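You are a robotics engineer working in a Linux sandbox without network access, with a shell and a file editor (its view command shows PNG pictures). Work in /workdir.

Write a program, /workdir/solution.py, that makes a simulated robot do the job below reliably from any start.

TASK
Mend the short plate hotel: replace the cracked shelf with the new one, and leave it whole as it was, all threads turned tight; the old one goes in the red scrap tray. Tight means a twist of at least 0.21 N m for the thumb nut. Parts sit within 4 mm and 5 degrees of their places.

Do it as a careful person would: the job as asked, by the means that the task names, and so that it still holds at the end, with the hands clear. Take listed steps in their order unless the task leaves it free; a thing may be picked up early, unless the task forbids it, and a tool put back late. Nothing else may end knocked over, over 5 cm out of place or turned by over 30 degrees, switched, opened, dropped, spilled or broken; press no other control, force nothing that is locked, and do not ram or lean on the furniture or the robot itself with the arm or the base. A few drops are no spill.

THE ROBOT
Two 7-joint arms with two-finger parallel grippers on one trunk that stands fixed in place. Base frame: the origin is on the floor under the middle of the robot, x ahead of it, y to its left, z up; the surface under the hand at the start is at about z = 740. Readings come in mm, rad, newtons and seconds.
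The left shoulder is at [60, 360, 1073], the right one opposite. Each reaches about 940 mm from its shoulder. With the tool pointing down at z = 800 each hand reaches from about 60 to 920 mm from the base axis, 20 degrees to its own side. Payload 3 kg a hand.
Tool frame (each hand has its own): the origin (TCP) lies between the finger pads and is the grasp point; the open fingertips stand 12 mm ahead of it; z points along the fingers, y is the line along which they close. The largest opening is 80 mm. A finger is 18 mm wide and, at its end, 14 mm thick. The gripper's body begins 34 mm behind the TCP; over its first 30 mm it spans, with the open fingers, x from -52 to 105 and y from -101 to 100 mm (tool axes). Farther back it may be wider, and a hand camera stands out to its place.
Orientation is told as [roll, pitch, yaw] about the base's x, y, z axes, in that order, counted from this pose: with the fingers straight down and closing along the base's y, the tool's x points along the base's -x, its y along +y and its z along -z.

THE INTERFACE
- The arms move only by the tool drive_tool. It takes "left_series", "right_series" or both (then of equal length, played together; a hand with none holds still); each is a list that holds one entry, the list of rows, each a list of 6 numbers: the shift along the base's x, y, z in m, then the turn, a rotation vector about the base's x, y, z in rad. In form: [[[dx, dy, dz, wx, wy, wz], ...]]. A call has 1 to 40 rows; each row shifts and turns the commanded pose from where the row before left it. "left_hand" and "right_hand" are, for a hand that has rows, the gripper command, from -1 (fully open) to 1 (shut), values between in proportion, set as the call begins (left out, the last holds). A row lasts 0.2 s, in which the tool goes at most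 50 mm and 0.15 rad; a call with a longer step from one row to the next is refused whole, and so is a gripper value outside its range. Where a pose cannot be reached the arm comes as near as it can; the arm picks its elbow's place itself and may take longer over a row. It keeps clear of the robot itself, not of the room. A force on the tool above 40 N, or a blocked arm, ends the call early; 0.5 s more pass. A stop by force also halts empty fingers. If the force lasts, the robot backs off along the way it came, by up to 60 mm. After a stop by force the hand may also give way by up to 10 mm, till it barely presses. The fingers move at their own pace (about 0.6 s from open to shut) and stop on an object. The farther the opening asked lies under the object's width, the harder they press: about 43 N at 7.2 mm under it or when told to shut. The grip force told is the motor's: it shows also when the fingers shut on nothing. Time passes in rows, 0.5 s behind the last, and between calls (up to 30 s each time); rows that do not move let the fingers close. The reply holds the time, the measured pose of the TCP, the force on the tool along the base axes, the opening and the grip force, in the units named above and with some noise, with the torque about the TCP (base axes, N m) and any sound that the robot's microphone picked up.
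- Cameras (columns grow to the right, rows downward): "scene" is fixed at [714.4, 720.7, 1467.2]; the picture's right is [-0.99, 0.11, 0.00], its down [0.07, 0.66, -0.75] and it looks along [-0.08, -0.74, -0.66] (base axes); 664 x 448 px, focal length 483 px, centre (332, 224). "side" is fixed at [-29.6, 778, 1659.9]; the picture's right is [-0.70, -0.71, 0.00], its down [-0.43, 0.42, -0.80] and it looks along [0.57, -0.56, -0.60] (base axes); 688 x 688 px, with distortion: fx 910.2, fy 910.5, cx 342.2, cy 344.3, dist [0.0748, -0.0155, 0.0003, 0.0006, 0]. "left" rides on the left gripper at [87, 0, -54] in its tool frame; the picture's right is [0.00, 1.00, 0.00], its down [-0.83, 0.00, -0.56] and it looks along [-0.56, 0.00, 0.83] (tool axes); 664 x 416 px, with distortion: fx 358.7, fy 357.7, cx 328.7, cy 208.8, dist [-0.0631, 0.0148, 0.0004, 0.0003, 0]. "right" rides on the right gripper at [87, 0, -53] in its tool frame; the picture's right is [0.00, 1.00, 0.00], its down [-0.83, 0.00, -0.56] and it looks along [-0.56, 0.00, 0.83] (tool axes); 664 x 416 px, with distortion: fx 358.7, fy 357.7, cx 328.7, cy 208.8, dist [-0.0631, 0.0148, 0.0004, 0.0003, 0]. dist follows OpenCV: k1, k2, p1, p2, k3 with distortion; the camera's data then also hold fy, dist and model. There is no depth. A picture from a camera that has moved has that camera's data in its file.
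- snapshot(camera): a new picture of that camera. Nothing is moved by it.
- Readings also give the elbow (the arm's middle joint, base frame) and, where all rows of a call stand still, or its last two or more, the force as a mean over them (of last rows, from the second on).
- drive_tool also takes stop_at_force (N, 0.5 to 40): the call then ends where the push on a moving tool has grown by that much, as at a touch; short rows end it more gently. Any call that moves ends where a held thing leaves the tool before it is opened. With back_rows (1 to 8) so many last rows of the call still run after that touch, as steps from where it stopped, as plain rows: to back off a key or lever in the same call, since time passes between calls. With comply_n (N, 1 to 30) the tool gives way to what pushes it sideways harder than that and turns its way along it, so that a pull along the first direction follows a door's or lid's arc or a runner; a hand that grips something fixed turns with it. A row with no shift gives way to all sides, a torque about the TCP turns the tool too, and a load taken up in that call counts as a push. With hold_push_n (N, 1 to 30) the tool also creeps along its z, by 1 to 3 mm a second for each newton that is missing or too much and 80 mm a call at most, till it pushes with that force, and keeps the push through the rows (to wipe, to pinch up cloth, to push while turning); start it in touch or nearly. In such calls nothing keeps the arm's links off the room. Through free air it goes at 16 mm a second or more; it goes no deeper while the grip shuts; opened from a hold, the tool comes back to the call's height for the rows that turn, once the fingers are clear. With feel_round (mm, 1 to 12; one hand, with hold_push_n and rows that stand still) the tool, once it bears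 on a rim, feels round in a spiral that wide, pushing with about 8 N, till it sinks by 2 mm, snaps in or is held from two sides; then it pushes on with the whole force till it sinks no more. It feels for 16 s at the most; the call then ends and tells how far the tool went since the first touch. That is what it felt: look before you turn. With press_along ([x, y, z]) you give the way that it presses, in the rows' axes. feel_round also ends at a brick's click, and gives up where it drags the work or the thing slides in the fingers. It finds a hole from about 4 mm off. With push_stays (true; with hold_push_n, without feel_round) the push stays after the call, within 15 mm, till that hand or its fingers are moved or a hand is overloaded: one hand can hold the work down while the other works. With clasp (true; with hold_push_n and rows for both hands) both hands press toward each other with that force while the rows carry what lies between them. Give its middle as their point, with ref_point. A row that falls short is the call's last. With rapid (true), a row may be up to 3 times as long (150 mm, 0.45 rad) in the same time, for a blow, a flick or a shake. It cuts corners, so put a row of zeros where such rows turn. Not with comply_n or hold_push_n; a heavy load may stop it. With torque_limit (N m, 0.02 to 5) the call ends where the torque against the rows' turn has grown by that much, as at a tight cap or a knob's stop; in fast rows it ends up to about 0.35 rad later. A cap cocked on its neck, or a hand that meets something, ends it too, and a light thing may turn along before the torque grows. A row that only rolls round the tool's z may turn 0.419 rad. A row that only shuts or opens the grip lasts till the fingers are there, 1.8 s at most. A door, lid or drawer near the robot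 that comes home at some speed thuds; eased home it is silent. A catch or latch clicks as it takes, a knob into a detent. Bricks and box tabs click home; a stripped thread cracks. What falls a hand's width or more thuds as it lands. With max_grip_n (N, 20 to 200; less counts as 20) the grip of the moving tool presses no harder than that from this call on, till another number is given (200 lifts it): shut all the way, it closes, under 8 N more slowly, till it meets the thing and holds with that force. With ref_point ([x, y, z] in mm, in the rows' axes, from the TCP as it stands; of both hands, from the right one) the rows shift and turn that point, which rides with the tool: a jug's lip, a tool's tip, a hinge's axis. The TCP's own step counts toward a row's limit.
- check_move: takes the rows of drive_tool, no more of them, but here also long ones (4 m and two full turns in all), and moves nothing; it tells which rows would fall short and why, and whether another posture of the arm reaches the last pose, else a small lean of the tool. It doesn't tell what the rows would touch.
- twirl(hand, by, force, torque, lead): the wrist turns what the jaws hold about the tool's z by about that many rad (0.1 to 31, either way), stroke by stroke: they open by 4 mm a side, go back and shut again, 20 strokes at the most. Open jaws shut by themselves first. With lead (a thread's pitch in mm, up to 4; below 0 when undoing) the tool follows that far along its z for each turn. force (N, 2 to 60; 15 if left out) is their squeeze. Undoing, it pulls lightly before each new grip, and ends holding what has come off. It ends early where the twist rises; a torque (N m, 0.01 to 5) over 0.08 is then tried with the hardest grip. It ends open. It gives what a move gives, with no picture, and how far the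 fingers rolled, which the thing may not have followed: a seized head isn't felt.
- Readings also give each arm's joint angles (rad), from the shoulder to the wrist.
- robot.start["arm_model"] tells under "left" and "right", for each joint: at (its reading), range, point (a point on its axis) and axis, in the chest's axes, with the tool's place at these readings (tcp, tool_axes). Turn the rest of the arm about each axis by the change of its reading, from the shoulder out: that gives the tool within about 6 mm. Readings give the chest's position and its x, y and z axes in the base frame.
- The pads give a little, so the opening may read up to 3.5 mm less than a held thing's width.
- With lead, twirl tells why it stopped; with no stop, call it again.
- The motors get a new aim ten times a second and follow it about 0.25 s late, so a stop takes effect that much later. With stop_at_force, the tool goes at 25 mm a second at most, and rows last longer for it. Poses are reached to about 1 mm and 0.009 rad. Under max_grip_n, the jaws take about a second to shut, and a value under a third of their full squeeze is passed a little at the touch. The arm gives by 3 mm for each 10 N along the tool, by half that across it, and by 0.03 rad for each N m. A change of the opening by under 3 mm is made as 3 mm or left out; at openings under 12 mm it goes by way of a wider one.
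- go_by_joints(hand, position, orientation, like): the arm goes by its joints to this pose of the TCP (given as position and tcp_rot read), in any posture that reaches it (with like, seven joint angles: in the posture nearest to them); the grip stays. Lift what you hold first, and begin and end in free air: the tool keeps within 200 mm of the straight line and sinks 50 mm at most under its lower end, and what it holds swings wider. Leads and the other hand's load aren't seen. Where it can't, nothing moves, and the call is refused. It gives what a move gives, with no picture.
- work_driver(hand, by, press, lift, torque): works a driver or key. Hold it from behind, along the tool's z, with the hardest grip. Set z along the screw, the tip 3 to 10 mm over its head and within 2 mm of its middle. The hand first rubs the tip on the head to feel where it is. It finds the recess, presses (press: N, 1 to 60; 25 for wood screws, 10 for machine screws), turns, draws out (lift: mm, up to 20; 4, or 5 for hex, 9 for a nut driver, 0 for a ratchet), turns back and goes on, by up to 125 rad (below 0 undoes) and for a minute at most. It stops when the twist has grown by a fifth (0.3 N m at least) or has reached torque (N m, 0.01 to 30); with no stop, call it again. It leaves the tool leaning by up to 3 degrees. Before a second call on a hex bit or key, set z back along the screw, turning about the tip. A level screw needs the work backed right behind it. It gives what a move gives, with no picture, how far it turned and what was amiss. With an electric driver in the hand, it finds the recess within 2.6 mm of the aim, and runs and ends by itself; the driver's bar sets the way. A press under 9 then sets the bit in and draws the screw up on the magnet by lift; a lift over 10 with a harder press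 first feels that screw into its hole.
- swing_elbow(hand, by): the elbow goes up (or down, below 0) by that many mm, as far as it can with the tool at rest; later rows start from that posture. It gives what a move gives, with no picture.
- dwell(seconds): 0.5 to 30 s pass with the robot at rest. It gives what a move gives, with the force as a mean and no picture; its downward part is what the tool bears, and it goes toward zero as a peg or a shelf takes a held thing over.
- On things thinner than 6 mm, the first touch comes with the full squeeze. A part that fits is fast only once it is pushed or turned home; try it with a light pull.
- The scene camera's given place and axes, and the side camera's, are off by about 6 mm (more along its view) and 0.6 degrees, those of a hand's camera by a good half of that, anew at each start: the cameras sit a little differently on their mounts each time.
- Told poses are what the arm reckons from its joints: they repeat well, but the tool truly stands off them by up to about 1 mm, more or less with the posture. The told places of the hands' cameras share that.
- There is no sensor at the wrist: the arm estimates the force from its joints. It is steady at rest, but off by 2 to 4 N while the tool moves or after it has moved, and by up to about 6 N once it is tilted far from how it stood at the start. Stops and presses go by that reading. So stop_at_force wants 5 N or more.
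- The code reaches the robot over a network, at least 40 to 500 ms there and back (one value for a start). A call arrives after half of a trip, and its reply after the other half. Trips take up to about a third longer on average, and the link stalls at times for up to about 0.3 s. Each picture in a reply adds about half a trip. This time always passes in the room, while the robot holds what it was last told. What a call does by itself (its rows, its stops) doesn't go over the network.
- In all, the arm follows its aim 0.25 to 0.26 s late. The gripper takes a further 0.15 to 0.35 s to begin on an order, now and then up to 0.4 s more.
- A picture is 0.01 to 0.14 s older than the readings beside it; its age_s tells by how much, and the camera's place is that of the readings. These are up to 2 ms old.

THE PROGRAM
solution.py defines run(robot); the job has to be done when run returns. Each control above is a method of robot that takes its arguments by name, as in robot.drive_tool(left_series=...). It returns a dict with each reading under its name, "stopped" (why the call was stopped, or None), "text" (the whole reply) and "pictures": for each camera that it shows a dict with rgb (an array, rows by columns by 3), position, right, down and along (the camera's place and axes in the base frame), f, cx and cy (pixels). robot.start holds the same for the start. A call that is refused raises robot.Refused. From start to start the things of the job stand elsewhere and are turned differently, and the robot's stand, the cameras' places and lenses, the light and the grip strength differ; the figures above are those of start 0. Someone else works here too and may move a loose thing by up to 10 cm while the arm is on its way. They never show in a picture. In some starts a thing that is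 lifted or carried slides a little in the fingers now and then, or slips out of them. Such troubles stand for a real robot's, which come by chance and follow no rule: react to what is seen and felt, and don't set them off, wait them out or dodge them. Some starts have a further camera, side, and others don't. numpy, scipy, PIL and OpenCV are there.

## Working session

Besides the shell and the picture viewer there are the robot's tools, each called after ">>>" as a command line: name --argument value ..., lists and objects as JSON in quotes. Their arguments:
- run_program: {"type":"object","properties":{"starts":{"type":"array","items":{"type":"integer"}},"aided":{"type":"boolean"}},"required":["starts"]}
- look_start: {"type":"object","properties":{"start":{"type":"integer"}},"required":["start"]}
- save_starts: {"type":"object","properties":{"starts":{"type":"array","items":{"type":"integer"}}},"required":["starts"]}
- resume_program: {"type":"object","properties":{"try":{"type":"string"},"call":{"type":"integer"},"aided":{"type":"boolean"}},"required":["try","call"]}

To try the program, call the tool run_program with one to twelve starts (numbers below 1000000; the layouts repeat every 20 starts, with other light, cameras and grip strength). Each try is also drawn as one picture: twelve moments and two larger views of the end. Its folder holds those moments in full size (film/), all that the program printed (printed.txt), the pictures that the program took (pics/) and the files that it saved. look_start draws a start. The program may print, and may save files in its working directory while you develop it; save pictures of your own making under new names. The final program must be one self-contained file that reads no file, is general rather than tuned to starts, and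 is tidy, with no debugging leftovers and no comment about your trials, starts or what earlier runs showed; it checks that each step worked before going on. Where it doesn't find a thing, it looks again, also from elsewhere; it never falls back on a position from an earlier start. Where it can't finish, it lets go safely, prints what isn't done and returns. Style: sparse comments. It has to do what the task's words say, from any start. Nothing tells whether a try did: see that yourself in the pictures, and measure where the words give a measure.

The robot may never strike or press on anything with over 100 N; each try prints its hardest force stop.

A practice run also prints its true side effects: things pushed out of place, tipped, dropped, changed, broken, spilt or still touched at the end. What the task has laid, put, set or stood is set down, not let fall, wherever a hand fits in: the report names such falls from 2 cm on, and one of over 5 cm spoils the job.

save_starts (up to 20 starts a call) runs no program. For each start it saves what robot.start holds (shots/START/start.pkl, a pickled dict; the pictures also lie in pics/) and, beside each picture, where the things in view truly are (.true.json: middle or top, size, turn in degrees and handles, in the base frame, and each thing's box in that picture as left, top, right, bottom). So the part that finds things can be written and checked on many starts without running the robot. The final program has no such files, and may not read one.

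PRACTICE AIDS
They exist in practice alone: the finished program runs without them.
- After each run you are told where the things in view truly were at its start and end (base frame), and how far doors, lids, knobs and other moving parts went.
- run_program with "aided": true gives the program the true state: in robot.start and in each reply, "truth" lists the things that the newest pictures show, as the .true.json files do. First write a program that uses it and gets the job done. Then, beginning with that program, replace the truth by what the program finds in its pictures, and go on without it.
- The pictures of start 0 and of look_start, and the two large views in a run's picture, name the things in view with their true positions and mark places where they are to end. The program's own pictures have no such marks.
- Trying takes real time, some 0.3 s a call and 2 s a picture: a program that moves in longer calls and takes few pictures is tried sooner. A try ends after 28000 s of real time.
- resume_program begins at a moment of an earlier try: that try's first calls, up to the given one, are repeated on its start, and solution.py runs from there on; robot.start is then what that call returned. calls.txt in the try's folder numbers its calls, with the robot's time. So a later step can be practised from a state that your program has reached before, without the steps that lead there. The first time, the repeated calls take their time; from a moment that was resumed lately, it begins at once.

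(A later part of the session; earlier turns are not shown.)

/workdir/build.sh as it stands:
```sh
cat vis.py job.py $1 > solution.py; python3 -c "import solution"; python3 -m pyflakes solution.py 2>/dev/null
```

```bash
cd /workdir; sed -n 1,420p job.py
```

```text
# ---------------------------------------------------------------- arms

DOWN = np.diag([-1.0, 1.0, -1.0])
SHOULDER_X, SHOULDER_Y, REACH = 60.0, 360.0, 810.0
CRUISE_Z, SURVEY_Z = STUD_TOP_Z + 60, TABLE_Z + 330
STILL = [0.0] * 6
HAND_SKIN = skin([((-52, -101, -115), (40, 101, -34)), ((40, -30, -85), (108, 30, -34)),
                  ((-58, -58, -220), (58, 58, -115))], 13)


class Trouble(Exception):
    """A step didn't work; it may work after another look."""


def hand_pose(position, yaw=0.0, lean=0.0):
    return frame(position, rot(UP * yaw) @ rot([0, lean, 0]) @ DOWN)


def yaw_of(tool):
    return math.atan2(-tool[0, 1], tool[1, 1])


def finger_boxes(opening):
    steps = [(10.5, 0.5, 15, -14, 12), (11, 6, 24, -22, -6), (12, 10, 36, -36, -16)]
    return [((-x, min(inner, outer), back), (x, max(inner, outer), front))
            for x, *sides, back, front in steps for sign in (-1, 1)
            for inner, outer in [sign * (opening / 2 + np.array(sides))]]


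def hand_skin(opening):
    return np.vstack([HAND_SKIN, skin(finger_boxes(opening), 7)])


def between(start, goal, swing=0.0, step=45.0, turn=0.14):
    """Poses along a straight line. The swing about the vertical may be over half a turn."""
    shift = goal[:3, 3] - start[:3, 3]
    rest = rotvec(goal[:3, :3] @ start[:3, :3].T @ rot(-UP * swing))
    count = int(max(np.linalg.norm(shift) / step, (abs(swing) + np.linalg.norm(rest)) / turn)) + 1
    return [frame(start[:3, 3] + shift * t, rot(rest * t) @ rot(UP * swing * t) @ start[:3, :3])
            for t in np.linspace(0, 1, count + 1)]


class Arm:
    def __init__(self, robot, side):
        self.robot, self.side = robot, side
        self.sign = 1 if side == "left" else -1
        self.shoulder = np.array([SHOULDER_X, self.sign * SHOULDER_Y])
        self.reply = robot.start
        self.mount = np.eye(4)
        self.load = None

    def read(self, name):
        return self.reply[f"{self.side}_{name}"]

    @property
    def pose(self):
        return frame(self.read("position"), Rotation.from_euler("xyz", self.read("tcp_rot")).as_matrix() @ DOWN)

    @property
    def width(self):
        return self.read("grip_width")

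    def call(self, control, **arguments):
        self.reply = getattr(self.robot, control)(**arguments)
        stopped, part = self.reply["stopped"] or "", self.load
        if part:
            part.pose = self.pose @ part.held
            if "left the tool" in stopped or self.width < part.grip.width - 8:
                self.load = None
                raise Trouble(f"the {part.name} slipped out of the fingers")
        return stopped

    def drive(self, rows, opening=None, may_stop=False, **options):
        """Plays the rows. Returns whether a stop that was allowed for ended them."""
        if opening is not None:
            options[f"{self.side}_hand"] = 1 - opening / 40
        for first in range(0, len(rows), 40):
            stopped = self.call("drive_tool", **{f"{self.side}_series": [rows[first:first + 40]]}, **options)
            if stopped and (may_stop or "stop_at_force" in options):
                return True
            if stopped:
                raise Trouble(f"the {self.side} arm was stopped")
        return False

    def move(self, goal, swing=0.0, step=45.0, **options):
        poses = between(self.pose, goal, swing, step)
        rows = [[*map(float, (b[:3, 3] - a[:3, 3]) / 1000), *map(float, rotvec(b[:3, :3] @ a[:3, :3].T))]
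                for a, b in zip(poses, poses[1:])]
        touched = self.drive(rows + [STILL], **options)
        if not touched and distance(self.pose, goal) > 12:
            raise Trouble(f"the {self.side} arm fell short")
        return touched

    def shift(self, offset, **options):
        return self.move(shifted(self.pose, offset), **options)

    def settle(self, goal, within=0.7):
        for _ in range(4):
            error = difference(self.pose, goal)
            if np.linalg.norm(error[:3]) < within and np.linalg.norm(error[3:]) < 0.009 * within:
                break
            self.move(goal, step=15.0)

    def wrist_angle(self, tool):
        """About where the last joint would stand at this pose."""
        x, y = tool[:2, 3] - self.shoulder
        return wrap(self.sign * (yaw_of(tool) - math.atan2(y, x)) + 0.6) - 0.6

    def easy_yaw(self, tool):
        x, y = tool[:2, 3] - self.shoulder
        return math.atan2(y, x) + self.sign * self.wrist_angle(tool)

    def reaches(self, tool):
        wrist = apply(tool, (0, 0, -100))
        return 205 < np.linalg.norm(wrist[:2] - self.shoulder) < REACH

    def glide(self, goal, **options):
        """Moves to the goal, turning the way that the wrist has room for."""
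        joints = self.read("joint angles")
        rough = self.sign * (joints[6] - joints[0] - joints[2])
        self.move(goal, self.easy_yaw(goal) - rough - wrap(yaw_of(self.pose) - rough), **options)

    def rise(self):
        if self.pose[2, 3] < CRUISE_Z - 5:
            self.move(at_height(self.pose, CRUISE_Z))

    def travel(self, goal, opening=None):
        """Goes to the goal, above the hotel's height unless the goal is close by."""
        if np.linalg.norm((goal - self.pose)[:2, 3]) > 15 or np.linalg.norm(difference(self.pose, goal)[3:]) > 0.15:
            self.rise()
            self.glide(at_height(goal, max(goal[2, 3], CRUISE_Z)), opening=opening)
        if distance(self.pose, goal) > 4 or opening is not None and abs(self.width - opening) > 3:
            self.move(goal, opening=opening)

    def grip(self, opening):
        """A jolt may halt the fingers, so the order is given twice."""
        for rows in (1, 2):
            self.drive([STILL] * rows, opening=opening, may_stop=True)

    def release(self, opening):
        self.load = None
        self.grip(opening)

    def look(self):
        boxes = [(self.pose, *box) for box in finger_boxes(self.width)]
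        return View(self.robot.snapshot(camera=self.side)["pictures"][self.side], self.mount, boxes)

    def survey(self, point, z=SURVEY_Z):
        """A view from high up with the point of the table well inside it."""
        way = np.array(point[:2]) - (90, 0) - self.shoulder
        position = self.shoulder + way * np.clip(np.linalg.norm(way), 280, 720) / np.linalg.norm(way)
        self.travel(hand_pose((*position, z)), opening=80)
        return self.look()

    def twirl(self, by, **options):
        """Returns why it stopped, if it did, and how far the fingers rolled."""
        stopped = self.call("twirl", hand=self.side, by=by, lead=math.copysign(PITCH, by), **options)
        return stopped, abs(self.reply.get("fingers rolled", 0.0))


# ---------------------------------------------------------------- parts and grips

class Grip:
    """The tool's pose on a part, where it comes from, how wide the fingers open, and how little it is liked."""

    def __init__(self, position, yaw, width, lean=0.0, play=22.0, cost=0.0, standoff=(0, 0, 45)):
        self.yaw, self.lean, self.width, self.opening = yaw, lean, width, width + play
        self.tool = hand_pose(position, yaw, lean)
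        self.standoff = shifted(self.tool, standoff)
        self.cost = cost + (play < 20)


def grips(holds, leans, cost):
    return [Grip(position, yaw, width, lean, play, extra + cost(yaw, lean))
            for position, yaws, width, extra in holds for yaw in yaws for lean in leans for play in (22, 10)]


ALONG, ACROSS = (-math.pi / 2, math.pi / 2), (math.pi, 0.0)
FULL_LEAN = 0.75
NUT_GRIP = Grip((0, 0, 15), ALONG[0], 31, play=27)
LENGTHWISE = Grip((0, 0, 30), ALONG[0], 36)
# Leaning back, the hand clears the post, which stands far out of the lower shelves.
LEANING = Grip((0, 0, 22), math.pi, 36, FULL_LEAN, 34, standoff=(-30, 0, 38))
SHELF_GRIPS = grips([((0, 0, 30), ALONG, 36, 0), ((0, 0, 25), ACROSS, 36, 0.3), ((25, 0, 16), ACROSS, 36, 1.5),
                     ((95, 37.5, 14.5), ACROSS, 27, 4), ((95, -37.5, 14.5), ACROSS, 27, 4)],
                    (0, 0.35, -0.3), lambda yaw, lean: 4 * abs(lean))


def tips_over(lie, yaw, lean):
    """Whether leaning the hand fully back from this grip turns the nut a quarter on toward upright."""
    return lean < -0.3 if lie == ON_HEAD else lie == ON_SIDE and yaw == math.pi and lean <= 0


def nut_grips(lie):
    holds = [((0, 0, 16), np.arange(0, math.tau, math.pi / 8), 31, 0)]
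    if lie == ON_SIDE:
        holds = [((0, 0, 18), ACROSS, 31, 0), ((-2, 0, 19), ALONG, 19, 1)]
    return grips(holds, (0, -0.2, -0.4, 0.4, FULL_LEAN), lambda yaw, lean: abs(lean) + 3 * (not tips_over(lie, yaw, lean)))


NEAR, IN_HAND = np.array([5, 5, 4, 0.015, 0.015, 0.05]), np.array([2.5, 2.5, 2.5, 0.03, 0.03, 0.03])


class Part:
    """A part, and where it may be parked: a ground to keep free, the best place and the bounds, by the hotel."""

    def __init__(self, name, shape, bulk, ground, liked, low, high):
        self.name, self.shape, self.bulk = name, shape, bulk
        self.ground, self.liked, self.places = ground, np.array([*liked, 0]), patch(low, high, 12)
        self.pose = self.spot = self.grip = self.held = None
        self.lie, self.bias, self.failed = UPRIGHT, np.zeros(3), []

    def match(self, view, guess, spread, tries=2500):
        """The part's pose near the guess and the share of its edges that match; a hub in view has to match too."""
        if self.shape is nut_shape:
            spread = spread * (1, 1, 1, 1, 1, 0.01)
        pose, share = fit(view, self.shape, guess, spread, tries)
        if self.shape is shelf_shape and len(visible_edges(view, hub_shape, pose)[0]) > 40:
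            share = min(share, 1.3 * refine(view, hub_shape, pose, pose, IN_HAND / 8)[1])
        return pose, share


# ---------------------------------------------------------------- the job

SHELF_PATCH = np.vstack([patch((-HUB, -HUB), (FORK_X0, HUB), 9), patch((FORK_X0, -FORK_Y), (FORK_X1, FORK_Y), 9)])
CARRY_Z, OVER_POST_Z = TABLE_Z + 55, STUD_TOP_Z + 12
MIDDLE_SHELF_Z, NUT_START_Z = TOP_SHELF_Z - HUB_H, NUT_SEAT_Z + THREAD_LENGTH
# In the hotel's frame: the side wall beyond the tray, and the line behind which the leaflet may stand.
WALL_ALONG, LEAFLET_OUT = -420.0, -115.0
TIGHT = 0.26


class Job:
    def __init__(self, robot):
        self.robot = robot
        self.left, self.right = Arm(robot, "left"), Arm(robot, "right")
        self.fixed_cameras = [name for name in ("scene", "side") if name in robot.start["pictures"]]
        self.hotel = self.tray = None
        self.seats = {}
        by_hotel = np.vstack([SHELF_PATCH, patch((-80, -95), (-30, 95), 12)]), (-10, 180), (-60, 175), (20, 260)
        self.nut = Part("thumb nut", nut_shape, NUT_BULK, patch((-45, -20), (45, 20)), (-290, 125), (-300, 110), (60, 280))
        self.top = Part("top shelf", shelf_shape, SHELF_BULK, SHELF_PATCH, (-280, 245), (-296, 140), (-250, 265))
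        self.cracked = Part("cracked shelf", shelf_shape, SHELF_BULK, *by_hotel)
        self.new = Part("new shelf", shelf_shape, SHELF_BULK, *by_hotel)
        self.shelves = [self.top, self.cracked, self.new]

    def run(self):
        steps = [
            ("find the hotel and the scrap tray", None, self.find_hotel),
            ("take the thumb nut off", self.nut, self.remove_nut),
            ("put the top shelf aside", self.top, self.remove_top),
            ("put the cracked shelf in the scrap tray", self.cracked, self.scrap),
            ("fit the new shelf", self.new, lambda: self.fit_shelf(self.new, LEANING, MIDDLE_SHELF_Z)),
            ("put the top shelf back", self.top, lambda: self.fit_shelf(self.top, LENGTHWISE, TOP_SHELF_Z)),
            ("screw the thumb nut on tight", self.nut, self.refit_nut),
            ("see that the cracked shelf is still in the tray", self.cracked, self.check_scrap),
        ]
        for index, (name, part, step) in enumerate(steps):
            if not self.persist(name, part, step):
                print("Not done:", "; ".join(name for name, _, _ in steps[index:]))
                break
        else:
            print("The hotel is mended and the cracked shelf is in the scrap tray.")
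        self.let_go()

    def persist(self, name, part, step, tries=8):
        for attempt in range(tries):
            try:
                if attempt:
                    self.let_go()
                if attempt and part:
                    self.find(part)
                step()
                return True
            except (Trouble, self.robot.Refused) as trouble:
                print(f"Trying to {name}: {trouble}.")
        return False

    def let_go(self):
        """Sets down whatever is held, at its spot or else where it is, and takes both hands up."""
        def park(arm):
            if arm.load:
                arm.shift(UP * 8, stop_at_force=20)
                arm.grip(0)
                self.bring(arm, arm.load.spot)

        def open_up(arm):
            if arm.load:
                arm.move(at_height(arm.pose, TABLE_Z + 14), stop_at_force=6)
                arm.release(arm.load.grip.opening)
            elif arm.width < 40 and arm.pose[2, 3] < CRUISE_Z - 30:
                arm.grip(46)

        for arm, action in itertools.product((self.left, self.right), (park, open_up, Arm.rise)):
            try:
                action(arm)
            except (Trouble, self.robot.Refused) as trouble:
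                print(f"Letting go: {trouble}.")

    # ------------------------------------------------------------ places

    def place(self, along, out, z):
        """A pose by the hotel: along its forks from the post, and out toward the robot."""
        return at_height(self.hotel @ frame((along, out, 0)), z)

    def by_hotel(self, pose):
        return apply(inverse(self.hotel), pose[:3, 3])[:2]

    def on_post(self, part):
        return (part.pose is not None and np.linalg.norm(self.by_hotel(part.pose)) < 8
                and part.pose[2, 3] > CARRY_Z and part.lie == UPRIGHT)

    def is_parked(self, part):
        if part.spot is None or part.lie != UPRIGHT or tilt_of(part.pose) > 0.01:
            return False
        turn = 0 if part is self.nut else wrap(heading_of(part.pose) - heading_of(part.spot))
        return distance(part.pose, part.spot) < 15 and abs(turn) < 0.15

    def is_scrapped(self):
        corners = apply(inverse(self.tray) @ self.cracked.pose, SHELF_PATCH)
        return (np.abs(corners).max(0) < (*np.divide(TRAY_SIZE, 2), 10)).all()

    def obstacles(self, but):
        """The hotel, the wall, the tray's sides and the other parts, as boxes."""
        table = self.place(0, 0, TABLE_Z)
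        half = np.divide(TRAY_SIZE, 2)
        boxes = [(table, (-30, -FORK_Y, 0), (FORK_X1, FORK_Y, 8)),
                 (table, (-HOLE_X, -HOLE_Y, 0), (HOLE_X, HOLE_Y, STUD_TOP_Z - TABLE_Z)),
                 (table, (2 * WALL_ALONG, -999, 0), (WALL_ALONG, 999, 999))]
        boxes += [(table, low, np.add(high, UP * (MIDDLE_SHELF_Z - HUB_H - TABLE_Z))) for low, high in SHELF_BULK]
        for turn, (x, y) in zip(np.arange(4) * math.pi / 2, (half, half[::-1]) * 2):
            boxes.append((self.tray @ flat((0, 0, -TRAY_FLOOR), turn), (x - 4, -y, 0), (x, y, TRAY_H)))
        return boxes + [(part.pose, *box) for part in (self.nut, *self.shelves)
                        if part is not but and part.pose is not None for box in part.bulk]

    def serves(self, arm, tool):
        """Whether the arm reaches there and stays clear of the other, waiting one."""
        along = self.by_hotel(tool)[0]
        return arm.reaches(tool) and (along < 220 if arm is self.right else along > -80)

    def make_way(self, arm):
        """Takes the other arm out of this one's way."""
        other, spot = (self.left, (560, 130)) if arm is self.right else (self.right, (-230, 20))
        waiting = self.place(*spot, SURVEY_Z) @ hand_pose((0, 0, 0), ALONG[0])
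        if distance(other.pose, waiting) > 20:
            other.travel(waiting)

    def choose_spot(self, part, like=None):
        """Looks for bare table to put the part on."""
        like = like or part
        self.make_way(self.right)
        view = self.right.survey(self.place(-70, 190, 0)[:3, 3])
        own = [] if self.on_post(part) else [apply(part.pose, skin(part.bulk, 30))]
        room = Room(view, self.hotel[:3, 3], own)

        def cost(place):
            return 2000 * room.clutter(apply(self.hotel, like.ground + place)) + np.linalg.norm(place - like.liked)

        part.spot = self.place(*min([like.liked, *like.places], key=cost)[:2], TABLE_Z)
        return part.spot

    # ------------------------------------------------------------ looking

    def fixed_views(self):
        return [View(self.robot.snapshot(camera=name)["pictures"][name]) for name in self.fixed_cameras]

    def search_hotel(self):
        def views():
            yield self.right.look()
            yield from self.fixed_views()
            yield self.left.look()
            for point in ((700, -150), (520, -150), (700, -350)):
                yield self.right.survey(point)

        for view in views():
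            pose, share = find_hotel(view)
            if share > 0.42:
                return levelled(pose, TOP_SHELF_Z)
        raise Trouble("the hotel is not to be seen")

    def find_hotel(self):
        """Finds the hotel, and from three close views of it how the right hand's camera truly sits."""
        arm = self.right
        self.hotel = self.search_hotel()
        self.make_way(arm)
        rough, share = find_hotel(arm.survey(self.hotel[:3, 3] + (60, 0, 0)))
        if share < 0.42 or abs(rough[2, 3] - TOP_SHELF_Z) > 20:
            raise Trouble("the hotel is not where it seemed to be")
        sightings = []
        for tool in (hand_pose((0, 0, 100), ALONG[0]), hand_pose((0, 0, 100), -0.1),
                     hand_pose((-35, 0, 85), math.pi, FULL_LEAN)):
            arm.glide(levelled(rough, TOP_SHELF_Z) @ tool)
            view = arm.look()
            pose, share = fit(view, hotel_shape, rough, np.array([7, 7, 6, 0.015, 0.015, 0.02]), 6000)
            if share < 0.42:
                raise Trouble("the top shelf doesn't show clearly")
            sightings.append((view.told, inverse(view.pose) @ pose))
        mount, pose, misfit = calibrate(sightings)
        if misfit > 6 or abs(pose[2, 3] - TOP_SHELF_Z) > 6:
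            raise Trouble("the views of the hotel don't agree")
        arm.mount, self.hotel = mount, levelled(pose, TOP_SHELF_Z)
        for part, z in ((self.nut, NUT_SEAT_Z), (self.top, TOP_SHELF_Z), (self.cracked, MIDDLE_SHELF_Z)):
            part.pose = at_height(self.hotel, z)
        self.find_tray()

    def find_tray(self):
        self.make_way(self.right)
        for along, out in ((-200, -20), (-200, 90), (-120, 0), (-280, 0)):
            tray = find_tray(self.right.survey(self.place(along, out, 0)[:3, 3]))
            if tray is not None:
                turned = abs(wrap(heading_of(tray) - heading_of(self.hotel))) > math.pi / 2
                self.tray = tray @ flat((0, 0, 0), math.pi * turned)
                return
        raise Trouble("the scrap tray is not to be seen")

    def sight(self, arm, part, guess):
        """The part's pose in a close view, None if it isn't there. A level guess gives the height."""
        view, level = arm.look(), tilt_of(guess) < 0.01
```

```bash
cd /workdir; sed -n 420,830p job.py; cat dev.py; cat ctx.sh
```

```text
        view, level = arm.look(), tilt_of(guess) < 0.01
        for spread, tries in ((NEAR, 2500), (NEAR * (3, 3, 1, 1, 1, 3), 12000)):
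            pose, share = part.match(view, guess, spread * np.r_[1, 1, np.full(3, 1 if level else 2.5), 1], tries)
            if share > 0.5 and not level:
                return pose
            if share > 0.5 and abs(pose[2, 3] - guess[2, 3]) < 12 and tilt_of(pose) < 0.09:
                return levelled(pose, guess[2, 3])
        return None

    def resting(self, pose):
        """The pose, laid exactly on the table or the tray's floor if it is that near."""
        in_tray = (np.abs(apply(inverse(self.tray), pose[:3, 3])[:2]) < np.divide(TRAY_SIZE, 2)).all()
        floor = TABLE_Z + TRAY_FLOOR * in_tray
        return levelled(pose, floor) if tilt_of(pose) < 0.05 and pose[2, 3] < floor + 11 else pose

    def last_seen(self, part):
        """The middle of where the part was; for the new shelf at first, the table beyond the forks."""
        if part.pose is None:
            return self.place(330, 20, TABLE_Z)
        return part.pose @ frame(SHELF_MIDDLE * (part is not self.nut))

    def candidates(self, view, part):
        """Poses off the post that may be the part's, the nearest first. Like shelves are told apart by place."""
        near = self.last_seen(part)
        if part is self.nut:
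            return sorted(map(frame, teal_spots(view, TABLE_Z + 12)), key=lambda pose: distance(pose, near))
        rival = {self.top: self.new, self.new: self.top}.get(part)
        levels = [TABLE_Z] + [MIDDLE_SHELF_Z - 10] * int(abs(self.by_hotel(near)[1]) < 2 * FORK_Y)
        found = []
        for pose in itertools.chain(*(find_shelves(view, near[:3, 3], z) for z in levels)):
            middle = pose @ frame(SHELF_MIDDLE)
            stacked = np.linalg.norm(self.by_hotel(pose)) < 14
            taken = rival and not self.on_post(rival) and distance(middle, self.last_seen(rival)) < distance(middle, near) / 2
            if is_yellowed(view, pose) == (part is self.cracked) and not stacked and not taken:
                found.append((distance(middle, near), self.resting(pose)))
        return [pose for _, pose in sorted(found, key=lambda item: item[0])]

    def find_on_post(self, part):
        """A shelf that was let go on the post may be seated, or stuck higher up."""
        self.make_way(self.right)
        self.right.travel(self.place(0, 0, CRUISE_Z + 20) @ hand_pose((0, 0, 0), ALONG[0]), opening=80)
        seat = TOP_SHELF_Z if part is self.top else MIDDLE_SHELF_Z
        view = self.right.look()
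        found = [part.match(view, at_height(self.hotel, z), NEAR) for z in np.arange(seat, STUD_TOP_Z, 9)]
        pose, share = max(found, key=lambda item: item[1])
        if share < 0.5 or np.linalg.norm(self.by_hotel(pose)) > 8 or pose[2, 3] < seat - 8:
            return False
        part.pose = levelled(pose, seat if pose[2, 3] < seat + 5 else pose[2, 3])
        return True

    def find_near(self, part, hint):
        arm = self.left if self.by_hotel(hint)[0] > 180 else self.right
        self.make_way(arm)
        if part is not self.nut:
            poses = self.candidates(arm.survey(hint[:3, 3]), part)
            part.pose = poses[0] if poses else part.pose
            return bool(poses)
        z = np.clip(hint[2, 3] + 160, CRUISE_Z, SURVEY_Z)
        found = find_nut(*(arm.survey(hint[:3, 3] + offset, z) for offset in ((0, -45, 0), (90, 45, 0))))
        if found:
            part.lie, pose = found
            part.pose = self.resting(pose if part.lie == ON_SIDE else flat(pose[:3, 3], heading_of(self.hotel)))
        return bool(found)

    def find(self, part):
        """Looks where the part was, then where the other cameras see its like, then all over the table."""
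        near = self.last_seen(part)

        def hints():
            yield near
            for view in self.fixed_views():
                for pose in self.candidates(view, part)[:2]:
                    if np.abs(self.by_hotel(pose) - (80, 50)).max() < 520:
                        yield pose @ frame(SHELF_MIDDLE * (part is not self.nut))
            yield from (self.place(along, out, TABLE_Z) for along in (0, -230, 230, 420) for out in (200, 0))

        by_post = part in self.shelves and part.pose is not None and np.linalg.norm(self.by_hotel(part.pose)) < 40
        if not (by_post and self.find_on_post(part) or any(self.find_near(part, hint) for hint in hints())):
            raise Trouble(f"the {part.name} is not to be seen")

    def measure_load(self, arm):
        """Looks how the part sits in the fingers, where it may have slid."""
        part, view = arm.load, arm.look()
        tool = shifted(arm.pose, part.bias)
        pose, share = part.match(view, tool @ part.held, IN_HAND)
        if share < 0.5:
            slides = [frame((0, 0, down), rot([0, turn, 0])) for down in (0, 6, 12) for turn in np.arange(-0.5, 0.55, 0.1)]
            found = [part.match(view, tool @ slide @ part.held, IN_HAND, 800) for slide in slides]
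            pose, share = max([(pose, share), *found], key=lambda item: item[1])
        if share < 0.4:
            raise Trouble(f"the {part.name} doesn't show in the fingers")
        part.held = inverse(tool) @ pose
        part.pose = arm.pose @ part.held
        return part.pose

    # ------------------------------------------------------------ planning

    def aim(self, part, grip, goal):
        """The round nut may be put down at any heading: the hand takes the one it has room for."""
        return goal @ flat((0, 0, 0), math.pi - grip.yaw) if part is self.nut else goal

    def best_grip(self, part, goal):
        """The arm and grip that leave the wrist and the hand room at both ends; None if there is none."""
        boxes, best = self.obstacles(part), (math.inf, None)
        for grip in sorted(nut_grips(part.lie) if part is self.nut else SHELF_GRIPS, key=lambda grip: grip.cost):
            if grip.cost > best[0]:
                break
            ends = [part.pose @ grip.tool, self.aim(part, grip, goal) @ grip.tool]
            points = np.vstack([apply(shifted(tool, UP * rise), hand_skin(opening))
                                for tool, opening in zip(ends, (grip.opening, grip.width + 10))
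                                for rise in (0, 30, 70, 120)])
            gap = clearance(points, boxes)
            if gap < 2.5 or points[:, 2].min() < TABLE_Z + 0.3:
                continue
            beyond = max(LEAFLET_OUT - apply(inverse(self.hotel), points)[:, 1].min(), 0)
            for arm in (self.right, self.left):
                wrist = min(min(1.9 - angle, angle + 3.3) for angle in map(arm.wrist_angle, ends))
                cost = (grip.cost + 3 * max(1 - gap / 15, 0) + 2 * max(1 - wrist / 0.4, 0) + beyond / 60 +
                        2 * part.failed.count((arm, grip.yaw, grip.lean)))
                if wrist > 0 and cost < best[0] and all(self.serves(arm, tool) for tool in ends):
                    best = cost, (arm, grip)
        return best[1]

    def routes(self, start, goal, z):
        """Ways from above the start to above the goal, by a lane in front of the hotel at that height."""
        first, last = (levelled(pose, max(z, OVER_POST_Z if pose[2, 3] > CARRY_Z - 15 else pose[2, 3] + 20))
                       for pose in (start, goal))
        (a0, o0), (a1, o1) = self.by_hotel(first), self.by_hotel(last)
        yield [first, at_height(last, first[2, 3]), last]
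        for lane, d0, d1 in itertools.product((o0, o1, 120, 150, 185, 220), (0, -70, 70), (0, -70, 45)):
            enter, leave = self.place(a0 + d0, lane, z)[:3, 3], self.place(a1 + d1, lane, z)[:3, 3]
            enter, turned, leave = frame(enter, first[:3, :3]), frame(enter, last[:3, :3]), frame(leave, last[:3, :3])
            way = [at_height(enter, first[2, 3]), enter, turned, leave, at_height(leave, last[2, 3])]
            yield [first, *way, last]
            if abs(wrap(heading_of(first) - heading_of(last))) > 0.2:
                yield [first, *way[:2], *way[3:], last]

    def route(self, arm, start, goal):
        """The clear way for the load that is short, low and mostly over bare table."""
        part = arm.load
        boxes, tool, load = self.obstacles(part), inverse(part.held), skin(part.bulk, 14)
        body = np.vstack([hand_skin(part.grip.width), apply(part.held, load)])
        shadow = load[load[:, 2] == 0]

        def steps(route):
            tools = [pose @ tool for pose in route]
            return [pose for p, q in zip(tools, tools[1:])
                    for pose in between(p, q, arm.easy_yaw(q) - arm.easy_yaw(p), 20.0, 0.12)]

        def cost(route):
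            total = 0.0
            for p, q in zip(route, route[1:]):
                middle = levelled(between(p, q, step=math.inf, turn=math.inf)[0], TABLE_Z + 4)
                middle[:2, 3] = (p + q)[:2, 3] / 2
                over = clearance(apply(middle, shadow), boxes) < 10
                total += distance(p, q) * (1 + over + ((p + q)[2, 3] / 2 - TABLE_Z) / 60)
            return total

        heights = (TABLE_Z + 20, CARRY_Z) if part is self.nut else (CARRY_Z,)
        for route in sorted((route for z in heights for route in self.routes(start, goal, z)), key=cost):
            poses = steps(route)
            ends = [clearance(apply(pose, body), boxes) - 1.5 for pose in (poses[0], poses[-1])]
            if all(self.serves(arm, pose) and clearance(apply(pose, body), boxes) >
                   max(min(14, ends[0] + distance(pose, poses[0]) / 20, ends[1] + distance(pose, poses[-1]) / 20), 2)
                   for pose in poses[len(poses) // 2:] + poses[:len(poses) // 2]):
                return route
        return [levelled(start, OVER_POST_Z), levelled(goal, OVER_POST_Z)]

    # ------------------------------------------------------------ handling

    def take(self, arm, part, grip):
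        """Grips the part where a close look shows it. Returns its pose as seen in the fingers."""
        self.make_way(arm)
        part.failed.append((arm, grip.yaw, grip.lean))
        arm.travel(part.pose @ grip.standoff, opening=grip.opening)
        if part.lie == UPRIGHT:
            guess, seen = part.pose, self.sight(arm, part, part.pose)
            part.pose = guess if seen is None else seen
            if seen is None or distance(seen, guess) > 15:
                part.failed.pop()
                raise Trouble(f"the {part.name} is not where it was")
        pose = part.pose
        arm.move(pose @ grip.standoff)
        if arm.move(pose @ grip.tool, stop_at_force=10) and distance(arm.pose, pose @ grip.tool) > 4:
            arm.move(pose @ grip.standoff)
            raise Trouble(f"the fingers met something on their way to the {part.name}")
        arm.settle(pose @ grip.tool, 1.2)
        arm.grip(0)
        if abs(arm.width - grip.width) > 3.5:
            arm.release(grip.opening)
            arm.move(pose @ grip.standoff)
            raise Trouble(f"the fingers didn't close on the {part.name}")
        arm.load, part.grip, part.held, part.bias = part, grip, inverse(arm.pose) @ pose, np.zeros(3)
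        if part.lie == UPRIGHT:
            seen = self.measure_load(arm)
            part.bias, part.pose = UP * (seen - pose)[2, 3], at_height(seen, pose[2, 3])
            part.held = inverse(arm.pose) @ part.pose
        part.failed.clear()
        return part.pose

    def carry(self, arm, goal):
        """Lifts the load and brings it above the goal."""
        part = arm.load
        route = self.route(arm, part.pose, goal)
        lift = route[0][2, 3] - part.pose[2, 3]
        if lift > 1 and arm.shift(UP * (lift if part.pose[2, 3] > CARRY_Z else min(lift, 20)), stop_at_force=20):
            raise Trouble(f"the {part.name} is stuck")
        for pose in route:
            tool = pose @ inverse(part.held)
            if np.abs(difference(arm.pose, tool) / ([3] * 3 + [0.05] * 3)).max() > 1:
                arm.glide(tool, step=20.0 if part is self.nut else 30.0)

    def bring(self, arm, goal, opening=None):
        """Carries the load to the goal and lowers it till it is borne."""
        part = arm.load
        if part is self.nut:
            goal = self.aim(part, part.grip, goal) if part.grip is not NUT_GRIP else goal
        self.carry(arm, goal)
        if part.lie != UPRIGHT:
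            return self.tip_nut(arm)
        self.measure_load(arm)
        arm.move(at_height(goal, min(part.pose[2, 3], goal[2, 3] + 35)) @ inverse(part.held), step=30.0)
        for _ in range(3):
            arm.shift(UP * (goal[2, 3] - 10 - part.pose[2, 3]), step=3.0, stop_at_force=6)
            if self.measure_load(arm)[2, 3] < goal[2, 3] + 5:
                return self.leave(arm, goal, opening)
        raise Trouble(f"the {part.name} rests on something")

    def leave(self, arm, goal, opening=None):
        """Opens, backs off and looks where the part lies."""
        part = arm.load
        arm.release(opening or part.grip.opening)
        arm.shift(goal[:3, :3] @ (part.grip.standoff - part.grip.tool)[:3, 3], step=15.0)
        pose = self.sight(arm, part, goal)
        if pose is None or distance(pose, goal) > 12:
            raise Trouble(f"the {part.name} doesn't lie where it was put")
        part.pose = pose

    def tip_nut(self, arm):
        """Sets the fallen nut down on its edge, so that it settles a quarter turn nearer to upright."""
        grip = self.nut.grip
        if arm is self.right and tips_over(self.nut.lie, grip.yaw, grip.lean):
            arm.move(hand_pose(arm.pose[:3, 3], yaw_of(arm.pose), FULL_LEAN))
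        arm.move(at_height(arm.pose, TABLE_Z + 10), step=2.0, stop_at_force=5)
        arm.shift(UP * 1.5)
        arm.release(grip.width + 8)
        arm.grip(grip.width + 25)
        arm.shift(-40 * arm.pose[:3, 2], step=10.0)
        self.find(self.nut)

    def relocate(self, part, goal, opening=None):
        choice = self.best_grip(part, goal)
        if choice is None and goal is not part.spot:
            self.relocate(part, self.choose_spot(part))
            choice = self.best_grip(part, goal)
        if choice is None:
            raise Trouble(f"no hand can get at the {part.name}")
        self.take(choice[0], part, choice[1])
        self.bring(choice[0], goal, opening)

    def park(self, part):
        """Sees to it that the part lies level, right way up and where the right hand gets at it."""
        for _ in range(5):
            if part.lie != UPRIGHT:
                self.relocate(part, self.choose_spot(part, like=self.new))
                part.spot = None
        if part.lie != UPRIGHT:
            raise Trouble(f"the {part.name} won't stand upright")
        if not self.is_parked(part):
            self.relocate(part, self.choose_spot(part))

    def unstack(self, part, grip):
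        spot = self.choose_spot(part)
        self.seats[grip] = self.take(self.right, part, grip)
        self.bring(self.right, spot)

    # ------------------------------------------------------------ steps

    def over_stud(self, nut_z):
        return at_height(self.hotel, nut_z) @ NUT_GRIP.tool

    def remove_nut(self):
        arm, nut = self.right, self.nut
        if not self.on_post(nut):
            return self.park(nut)
        spot, tool = self.choose_spot(nut), self.over_stud(max(nut.pose[2, 3], NUT_SEAT_Z) - 1)
        arm.travel(shifted(tool, UP * 45), opening=NUT_GRIP.opening)
        if arm.move(tool, stop_at_force=10) and distance(arm.pose, tool) > 4:
            raise Trouble("the fingers met something on their way to the thumb nut")
        arm.settle(tool)
        for _ in range(4):
            arm.twirl(-31, force=25)
            if abs(arm.width - NUT_GRIP.width) < 3:
                break
        else:
            raise Trouble("the thumb nut doesn't come off")
        arm.grip(0)
        arm.load, nut.grip, nut.held = nut, NUT_GRIP, inverse(shifted(NUT_GRIP.tool, UP * 2))
        if arm.move(self.over_stud(OVER_POST_Z), stop_at_force=12):
            arm.release(NUT_GRIP.opening)
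            raise Trouble("the thumb nut is still on its thread")
        arm.glide(self.over_stud(OVER_POST_Z + 2))
        self.bring(arm, spot)

    def remove_top(self):
        if self.on_post(self.top):
            self.unstack(self.top, LENGTHWISE)
        self.park(self.top)

    def scrap(self):
        if self.on_post(self.cracked):
            self.unstack(self.cracked, LEANING)
        if not is_yellowed(self.right.look(), self.cracked.pose):
            self.find(self.cracked)
        self.find_tray()
        self.relocate(self.cracked, self.tray @ frame((8, 0, 0) - SHELF_MIDDLE), opening=46)

    def check_scrap(self):
        self.find_tray()
        self.find(self.cracked)
        if not self.is_scrapped():
            self.scrap()

    def fit_shelf(self, part, grip, z):
        arm = self.right
        if part.pose is None:
            self.find(part)
        if not self.on_post(part):
            self.park(part)
        elif part.pose[2, 3] == z:
            return
        self.take(arm, part, grip)
        seat = levelled(self.seats.get(grip, self.hotel), z)
        self.carry(arm, seat)
        for height in (OVER_POST_Z, STUD_TOP_Z + 4):
            if tilt_of(self.measure_load(arm)) > 0.1:
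                raise Trouble(f"the {part.name} hangs askew in the fingers")
            arm.settle(at_height(seat, height) @ inverse(part.held))
        for _ in range(4):
            arm.shift(UP * (z - 5 - part.pose[2, 3]), step=4.0, stop_at_force=10)
            if part.pose[2, 3] < z + 3 or self.measure_load(arm)[2, 3] < z + 3:
                return self.leave(arm, seat)
            arm.drive([STILL] * 3, may_stop=True, hold_push_n=10, feel_round=4, press_along=[0, 0, -1])
        raise Trouble(f"the {part.name} doesn't slide down the post")

    def refit_nut(self):
        nut = self.nut
        if not self.on_post(nut):
            self.park(nut)
        if not self.on_post(nut) or nut.pose[2, 3] > NUT_START_Z + 3.5:
            self.start_nut()
        self.tighten()

    def start_nut(self):
        arm, nut = self.right, self.nut
        nut.pose = flat(nut.pose[:3, 3], heading_of(self.hotel))
        self.take(arm, nut, NUT_GRIP)
        start = at_height(self.hotel, NUT_START_Z)
        self.carry(arm, start)
        if tilt_of(self.measure_load(arm)) > 0.1:
            raise Trouble("the thumb nut sits askew in the fingers")
        arm.settle(self.over_stud(OVER_POST_Z - 4))
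        arm.shift(UP * -24, step=1.5, stop_at_force=5)
        arm.drive([STILL] * 3, may_stop=True, hold_push_n=6, feel_round=6)
        if self.measure_load(arm)[2, 3] > NUT_START_Z + 3:
            raise Trouble("the thumb nut doesn't find its stud")
        arm.release(48)
        nut.pose = start

    def held_twist(self):
        """Turns the nut on a little with a firm grip; the twist that it then withstands shows as the fingers open."""
        arm = self.right
        if arm.wrist_angle(arm.pose) > 1.0 or arm.read("joint angles")[6] > 1.0:
            arm.glide(at_height(self.over_stud(0), arm.pose[2, 3]) @ flat((0, 0, 0), -0.6))
        arm.grip(0)
        arm.move(arm.pose @ flat((0, 0, 0), 0.45), may_stop=True)
        arm.drive([STILL] * 2, may_stop=True)
        loaded = arm.read("moment")[2]
        arm.grip(48)
        return loaded - arm.read("moment")[2]

    def tighten(self):
        arm, length = self.right, THREAD_LENGTH / PITCH * math.tau
        turned = length * np.clip((NUT_START_Z - self.nut.pose[2, 3]) / THREAD_LENGTH, 0, 0.8)
        arm.travel(self.over_stud(NUT_START_Z - 1), opening=48)
        twist = 0.0
        for _ in range(16):
            z = NUT_SEAT_Z + max(1 - turned / length, 0) * THREAD_LENGTH
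            arm.settle(frame(self.over_stud(z - 1)[:3, 3], arm.pose[:3, :3]), 1.0)
            stopped = True
            if twist < 0.08:
                stopped, rolled = arm.twirl(float(np.clip(length + 2 - turned, 3, 31)), force=20, torque=0.3)
                turned += rolled
            if stopped or turned > length:
                twist = self.held_twist()
            if twist > TIGHT or turned > 2 * length:
                break
        arm.move(at_height(arm.pose, NUT_SEAT_Z + 60), opening=NUT_GRIP.opening)
        if twist <= TIGHT:
            raise Trouble("the thumb nut doesn't get tight")
        arm.glide(self.over_stud(NUT_SEAT_Z + 45))
        self.nut.pose = at_height(self.hotel, NUT_SEAT_Z)
        if self.sight(arm, self.nut, self.nut.pose) is None:
            raise Trouble("the thumb nut is not on its seat")
        print(f"The thumb nut withstands {twist:.2f} N m.")


def run(robot):
    Job(robot).run()


# ---- development logging (not part of the final program)
np.set_printoptions(precision=1, suppress=True, linewidth=200)
def _p(pose):
    if pose is None: return 'None'
    return f"{pose[:3,3]} h{math.degrees(heading_of(pose)):.1f} t{math.degrees(tilt_of(pose)):.1f}"
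_T = {}
_call = Arm.call
def _logged(self, control, **a):
    try:
        return _call(self, control, **a)
    finally:
        r = self.reply
        ex = [l.replace('(right hand)','').replace('the force on the tool','F')[:70] for l in r['text'].split('\n') if not l.startswith(('left', 'right', 'chest', 'time_s', 'taken', 'strokes', 'stops so far'))]
        if control != 'snapshot':
            print(f"    {self.side[0]} {r['time_s']:.0f} {control[:5]} {self.pose[:3,3]} y{yaw_of(self.pose):.2f} F{self.read('wrist_force')} M{self.read('moment')[2]:.2f} w{self.width} q7 {self.read('joint angles')[6]:.2f} e{self.read('elbow')[1]:.0f}",
                  ' '.join(f'{k[-5:]}={v if isinstance(v, list) else round(v, 2)}' for k, v in a.items() if 'series' not in k and k != 'hand'), ex or '')
        elif ex: print('    snap', ex)
Arm.call = _logged
def _trace(cls, name, show=None):
    f = getattr(cls, name)
    def g(self, *a, **k):
        if not show: print('>', name, *[getattr(x, 'name', getattr(x, 'side', '')) for x in a])
        r = f(self, *a, **k)
        try:
            if show and show(self, r, *a) is not None: print('  =', name, show(self, r, *a))
        except Exception as e: print('  logger', e)
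        return r
    setattr(cls, name, g)
for _n in 'find_hotel find take carry leave relocate unstack remove_nut remove_top scrap fit_shelf start_nut tighten let_go tip_nut park check_scrap'.split(): _trace(Job, _n)
_trace(Part, 'match', lambda s, r, v, g, *a: None if len(a) == 2 and a[1] == 800 else f"{s.name} {_p(r[0])} share {r[1]:.2f} moved {difference(g, r[0])[:3]}")
_trace(Job, 'choose_spot', lambda s, r, p, *a: f"{p.name} {(inverse(s.hotel) @ r)[:2,3]} hotel {_p(s.hotel)} mount {s.right.mount[:3,3]}")
_trace(Job, 'find_tray', lambda s, r: _p(s.tray))
_trace(Job, 'candidates', lambda s, r, *a: [_p(x) for x in r])
_trace(Job, 'best_grip', lambda s, r, *a: r and f"{r[0].side} {r[1].tool[:3,3]} yaw {r[1].yaw:.2f} lean {r[1].lean} open {r[1].opening}")
_trace(Job, 'route', lambda s, r, *a: ' '.join(f'{s.by_hotel(x)[0]:.0f},{s.by_hotel(x)[1]:.0f},{x[2,3]-740:.0f},{math.degrees(heading_of(x)):.0f}' for x in r))
_trace(Job, 'held_twist', lambda s, r: f'{r:.2f}')
_trace(Job, 'find_near', lambda s, r, p, h: f'{r} lie {p.lie} {_p(p.pose)}')

class _Robot:
    def __init__(self, robot): self._r = robot
    def __getattr__(self, n): return getattr(self._r, n)
    def snapshot(self, **a):
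        r = self._r.snapshot(**a)
        for t in r.get('truth', []):
            if 'centre' in t and t['name'] != 'leaflet':
                key = (t['name'], tuple(np.round(np.array(t['centre']) / 2)), t['tilt'] // 2)
                if key not in _T: _T[key] = 1; print('      T', t['name'], t['centre'], t['yaw'], t['tilt'])
        return r
_print = print
_lines = []
def print(*a):
    line = ' '.join(map(str, a)); _lines.append(line)
    if not line.startswith((' ', '>')): _print(line[:200])
def run(robot):
    try:
        Job(_Robot(robot)).run()
    except Exception:
        import traceback
        _lines.append(traceback.format_exc()); _print('CRASH', traceback.format_exc()[-300:])
    finally:
        open('log.txt', 'w').write('\n'.join(_lines) + '\n')
_trace(Job, 'measure_load', lambda s, r, arm: f"slid {difference(inverse(arm.load.grip.tool), arm.load.held) * [1,1,1,57.3,57.3,57.3]}")
ctx () 
{ 
    n=$(grep -n "Trying" runs/$1/log.txt | sed -n "$2p" | cut -d: -f1);
    sed -n "$((n-$3)),$((n+$4))p" runs/$1/log.txt | sed -e "s/'right_hand': //; s/'left_hand': //; s/999999*//g; s/000000*//g" | cut -c1-${5:-170}
}
```

```bash
cd /workdir; sh build.sh dev.py; ls runs | tail -5
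```

```text
017_start34
017_start36
017_start39
018_start32
019_start32
```

>>> run_program --starts '[24,33,34,1]' --aided true

```text
start 24: the program ran to its end; ended at 285 s after 65 calls; force stops 1, the hardest at 40 N; side effects: none; picture: runs/020_start24/film.png
truly, at the start (base frame, mm): shelf middle [575.0, -21.0, 777.0], turned -90.0 degrees; shelf middle [575.0, -21.0, 812.0], turned -90.0 degrees; new shelf middle [483.0, 268.0, 757.0], turned -144.0 degrees; shelf middle [575.0, -21.0, 882.0], turned -90.0 degrees; thumb nut middle [575.0, -105.0, 910.0], turned -90.0 degrees; cracked shelf middle [575.0, -21.0, 847.0], turned -90.0 degrees; scrap top [595.0, -310.0, 744.0], turned -90.0 degrees; red scrap tray middle [595.0, -310.0, 755.0], turned -90.0 degrees; blue well insert middle [540.0, 420.0, 753.0], turned -90.0 degrees; green well insert middle [615.0, 420.0, 753.0], turned -90.0 degrees
truly, at the end (base frame, mm): shelf middle [574.0, -21.0, 777.0], turned -89.0 degrees; shelf middle [575.0, -21.0, 811.0], turned -90.0 degrees; new shelf middle [483.0, 268.0, 757.0], turned -144.0 degrees; shelf middle [575.0, -21.0, 881.0], turned -90.0 degrees; thumb nut middle [617.0, 171.0, 756.0], turned -89.0 degrees; cracked shelf middle [575.0, -21.0, 846.0], turned -90.0 degrees; scrap top [595.0, -310.0, 744.0], turned -90.0 degrees; blue well insert middle [540.0, 420.0, 753.0], turned -90.0 degrees; green well insert middle [540.0, 492.0, 753.0], turned -90.0 degrees; yellow well insert middle [540.0, 565.0, 753.0], turned -90.0 degrees; green well insert middle [615.0, 420.0, 753.0], turned -90.0 degrees; blue well insert middle [615.0, 492.0, 753.0], turned -90.0 degrees; yellow well insert middle [615.0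, 565.0, 753.0], turned -90.0 degrees; red scrap tray middle [595.0, -310.0, 755.0], turned -90.0 degrees; deep lid middle [725.0, 495.0, 764.0], turned -88.0 degrees
Trying to take the thumb nut off: the thumb nut is still on its thread.
Letting go: the right arm was stopped.
Trying to take the thumb nut off: the right arm was stopped.
Trying to take the thumb nut off: the right arm was stopped.
Trying to take the thumb nut off: the right arm was stopped.
Trying to take the thumb nut off: the right arm was stopped.
Trying to take the thumb nut off: the right arm was stopped.
Trying to take the thumb nut off: the right arm was stopped.
Trying to take the thumb nut off: the right arm was stopped.
Not done: take the thumb nut off; put the top shelf aside; put the cracked shelf in the scrap tray; fit the new shelf; put the top shelf back; screw the thumb nut on tight; see that the cracked shelf

start 33: the program ran to its end; ended at 290 s after 69 calls; force stops 0; side effects: none; picture: runs/020_start33/film.png
truly, at the start (base frame, mm): shelf middle [675.0, -21.0, 777.0], turned -90.0 degrees; shelf middle [675.0, -21.0, 812.0], turned -90.0 degrees; new shelf middle [788.0, 258.0, 757.0], turned -156.0 degrees; shelf middle [675.0, -21.0, 882.0], turned -90.0 degrees; thumb nut middle [675.0, -105.0, 910.0], turned -90.0 degrees; cracked shelf middle [675.0, -21.0, 847.0], turned -90.0 degrees; scrap top [695.0, -310.0, 744.0], turned -90.0 degrees
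truly, at the end (base frame, mm): shelf middle [675.0, -21.0, 777.0], turned -90.0 degrees; shelf middle [675.0, -21.0, 811.0], turned -90.0 degrees; new shelf middle [788.0, 258.0, 757.0], turned -156.0 degrees; shelf middle [675.0, -21.0, 881.0], turned -90.0 degrees; thumb nut middle [659.0, -34.0, 881.0], turned 74.0 degrees; cracked shelf middle [675.0, -21.0, 846.0], turned -90.0 degrees; scrap top [695.0, -310.0, 744.0], turned -90.0 degrees; green well insert middle [640.0, 492.0, 753.0], turned -90.0 degrees; blue well insert middle [640.0, 420.0, 753.0], turned -90.0 degrees; yellow well insert middle [640.0, 565.0, 753.0], turned -90.0 degrees; blue well insert middle [715.0, 492.0, 753.0], turned -90.0 degrees; green well insert middle [715.0, 420.0, 753.0], turned -90.0 degrees; yellow well insert middle [715.0, 565.0, 753.0], turned -90.0 degrees; deep lid middle [825.0, 495.0, 764.0], turned -88.0 degrees
Trying to take the thumb nut off: the thumb nut is still on its thread.
Trying to take the thumb nut off: no hand can get at the thumb nut.
Trying to take the thumb nut off: no hand can get at the thumb nut.
Trying to take the thumb nut off: no hand can get at the thumb nut.
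Trying to take the thumb nut off: no hand can get at the thumb nut.
Trying to take the thumb nut off: no hand can get at the thumb nut.
Trying to take the thumb nut off: no hand can get at the thumb nut.
Trying to take the thumb nut off: no hand can get at the thumb nut.
Not done: take the thumb nut off; put the top shelf aside; put the cracked shelf in the scrap tray; fit the new shelf; put the top shelf back; screw the thumb nut on tight; see that the cracked shelf

start 34: the program ran to its end; ended at 434 s after 97 calls; force stops 1, the hardest at 40 N; side effects: ht nut on the floor; picture: runs/020_start34/film.png
truly, at the start (base frame, mm): shelf middle [675.0, -21.0, 777.0], turned -90.0 degrees; shelf middle [675.0, -21.0, 812.0], turned -90.0 degrees; new shelf middle [729.0, 226.0, 757.0], turned 148.0 degrees; shelf middle [675.0, -20.0, 882.0], turned -90.0 degrees; thumb nut middle [675.0, -105.0, 910.0], turned -90.0 degrees; cracked shelf middle [675.0, -21.0, 847.0], turned -90.0 degrees; scrap top [695.0, -310.0, 744.0], turned -90.0 degrees; red scrap tray middle [695.0, -310.0, 755.0], turned -90.0 degrees
truly, at the end (base frame, mm): shelf middle [675.0, -21.0, 777.0], turned -90.0 degrees; shelf middle [675.0, -21.0, 811.0], turned -90.0 degrees; new shelf middle [729.0, 226.0, 757.0], turned 148.0 degrees; shelf middle [675.0, -21.0, 881.0], turned -90.0 degrees; thumb nut middle [232.0, 81.0, 15.0], turned 102.0 degrees; cracked shelf middle [675.0, -21.0, 846.0], turned -90.0 degrees; scrap top [695.0, -310.0, 744.0], turned -90.0 degrees; blue well insert middle [640.0, 420.0, 753.0], turned -90.0 degrees; green well insert middle [640.0, 492.0, 753.0], turned -90.0 degrees; yellow well insert middle [640.0,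 565.0, 753.0], turned -90.0 degrees; green well insert middle [715.0, 420.0, 753.0], turned -90.0 degrees; blue well insert middle [715.0, 492.0, 753.0], turned -90.0 degrees; yellow well insert middle [715.0, 565.0, 753.0], turned -90.0 degrees; red scrap tray middle [695.0, -310.0, 755.0], turned -90.0 degrees; deep lid middle [825.0, 495.0, 764.0], turned -88.0 degrees
Trying to take the thumb nut off: the thumb nut is still on its thread.
Trying to take the thumb nut off: the thumb nut doesn't come off.
Trying to take the thumb nut off: the thumb nut is still on its thread.
Trying to take the thumb nut off: no hand can get at the thumb nut.
Trying to take the thumb nut off: no hand can get at the thumb nut.
Trying to take the thumb nut off: no hand can get at the thumb nut.
Trying to take the thumb nut off: no hand can get at the thumb nut.
Trying to take the thumb nut off: the right arm was stopped.
Not done: take the thumb nut off; put the top shelf aside; put the cracked shelf in the scrap tray; fit the new shelf; put the top shelf back; screw the thumb nut on tight; see that the cracked shelf

start 1: the program ran to its end; ended at 247 s after 44 calls; force stops 0; side effects: none; picture: runs/020_start1/film.png
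truly, at the start (base frame, mm): shelf middle [775.0, -21.0, 777.0], turned -90.0 degrees; shelf middle [775.0, -21.0, 812.0], turned -90.0 degrees; new shelf middle [728.0, 273.0, 757.0], turned 5.0 degrees; shelf middle [775.0, -21.0, 882.0], turned -90.0 degrees; thumb nut middle [775.0, -105.0, 910.0], turned -90.0 degrees; cracked shelf middle [775.0, -21.0, 847.0], turned -90.0 degrees; scrap top [795.0, -310.0, 744.0], turned -90.0 degrees
truly, at the end (base frame, mm): shelf middle [775.0, -21.0, 777.0], turned -90.0 degrees; shelf middle [775.0, -21.0, 811.0], turned -90.0 degrees; new shelf middle [728.0, 273.0, 757.0], turned 5.0 degrees; shelf middle [775.0, -21.0, 881.0], turned -90.0 degrees; thumb nut middle [629.0, -113.0, 749.0], turned 81.0 degrees; cracked shelf middle [775.0, -21.0, 846.0], turned -90.0 degrees; scrap top [795.0, -310.0, 744.0], turned -90.0 degrees; blue well insert middle [740.0, 420.0, 753.0], turned -90.0 degrees; green well insert middle [740.0, 492.0, 753.0], turned -90.0 degrees; yellow well insert middle [740.0, 565.0, 753.0], turned -90.0 degrees; red scrap tray middle [795.0, -310.0, 755.0], turned -90.0 degrees; green well insert middle [815.0, 420.0, 753.0], turned -90.0 degrees; blue well insert middle [815.0, 492.0, 753.0], turned -90.0 degrees; yellow well insert middle [815.0, 565.0, 753.0], turned -90.0 degrees; deep lid middle [925.0, 495.0, 764.0], turned -88.0 degrees
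Trying to take the thumb nut off: the right arm was stopped.
Letting go: the right arm was stopped.
Trying to take the thumb nut off: the right arm was stopped.
Trying to take the thumb nut off: the right arm was stopped.
Trying to take the thumb nut off: the right arm was stopped.
Trying to take the thumb nut off: the right arm was stopped.
Trying to take the thumb nut off: the right arm was stopped.
Trying to take the thumb nut off: the right arm was stopped.
Trying to take the thumb nut off: the right arm was stopped.
Not done: take the thumb nut off; put the top shelf aside; put the cracked shelf in the scrap tray; fit the new shelf; put the top shelf back; screw the thumb nut on tight; see that the cracked shelf
```

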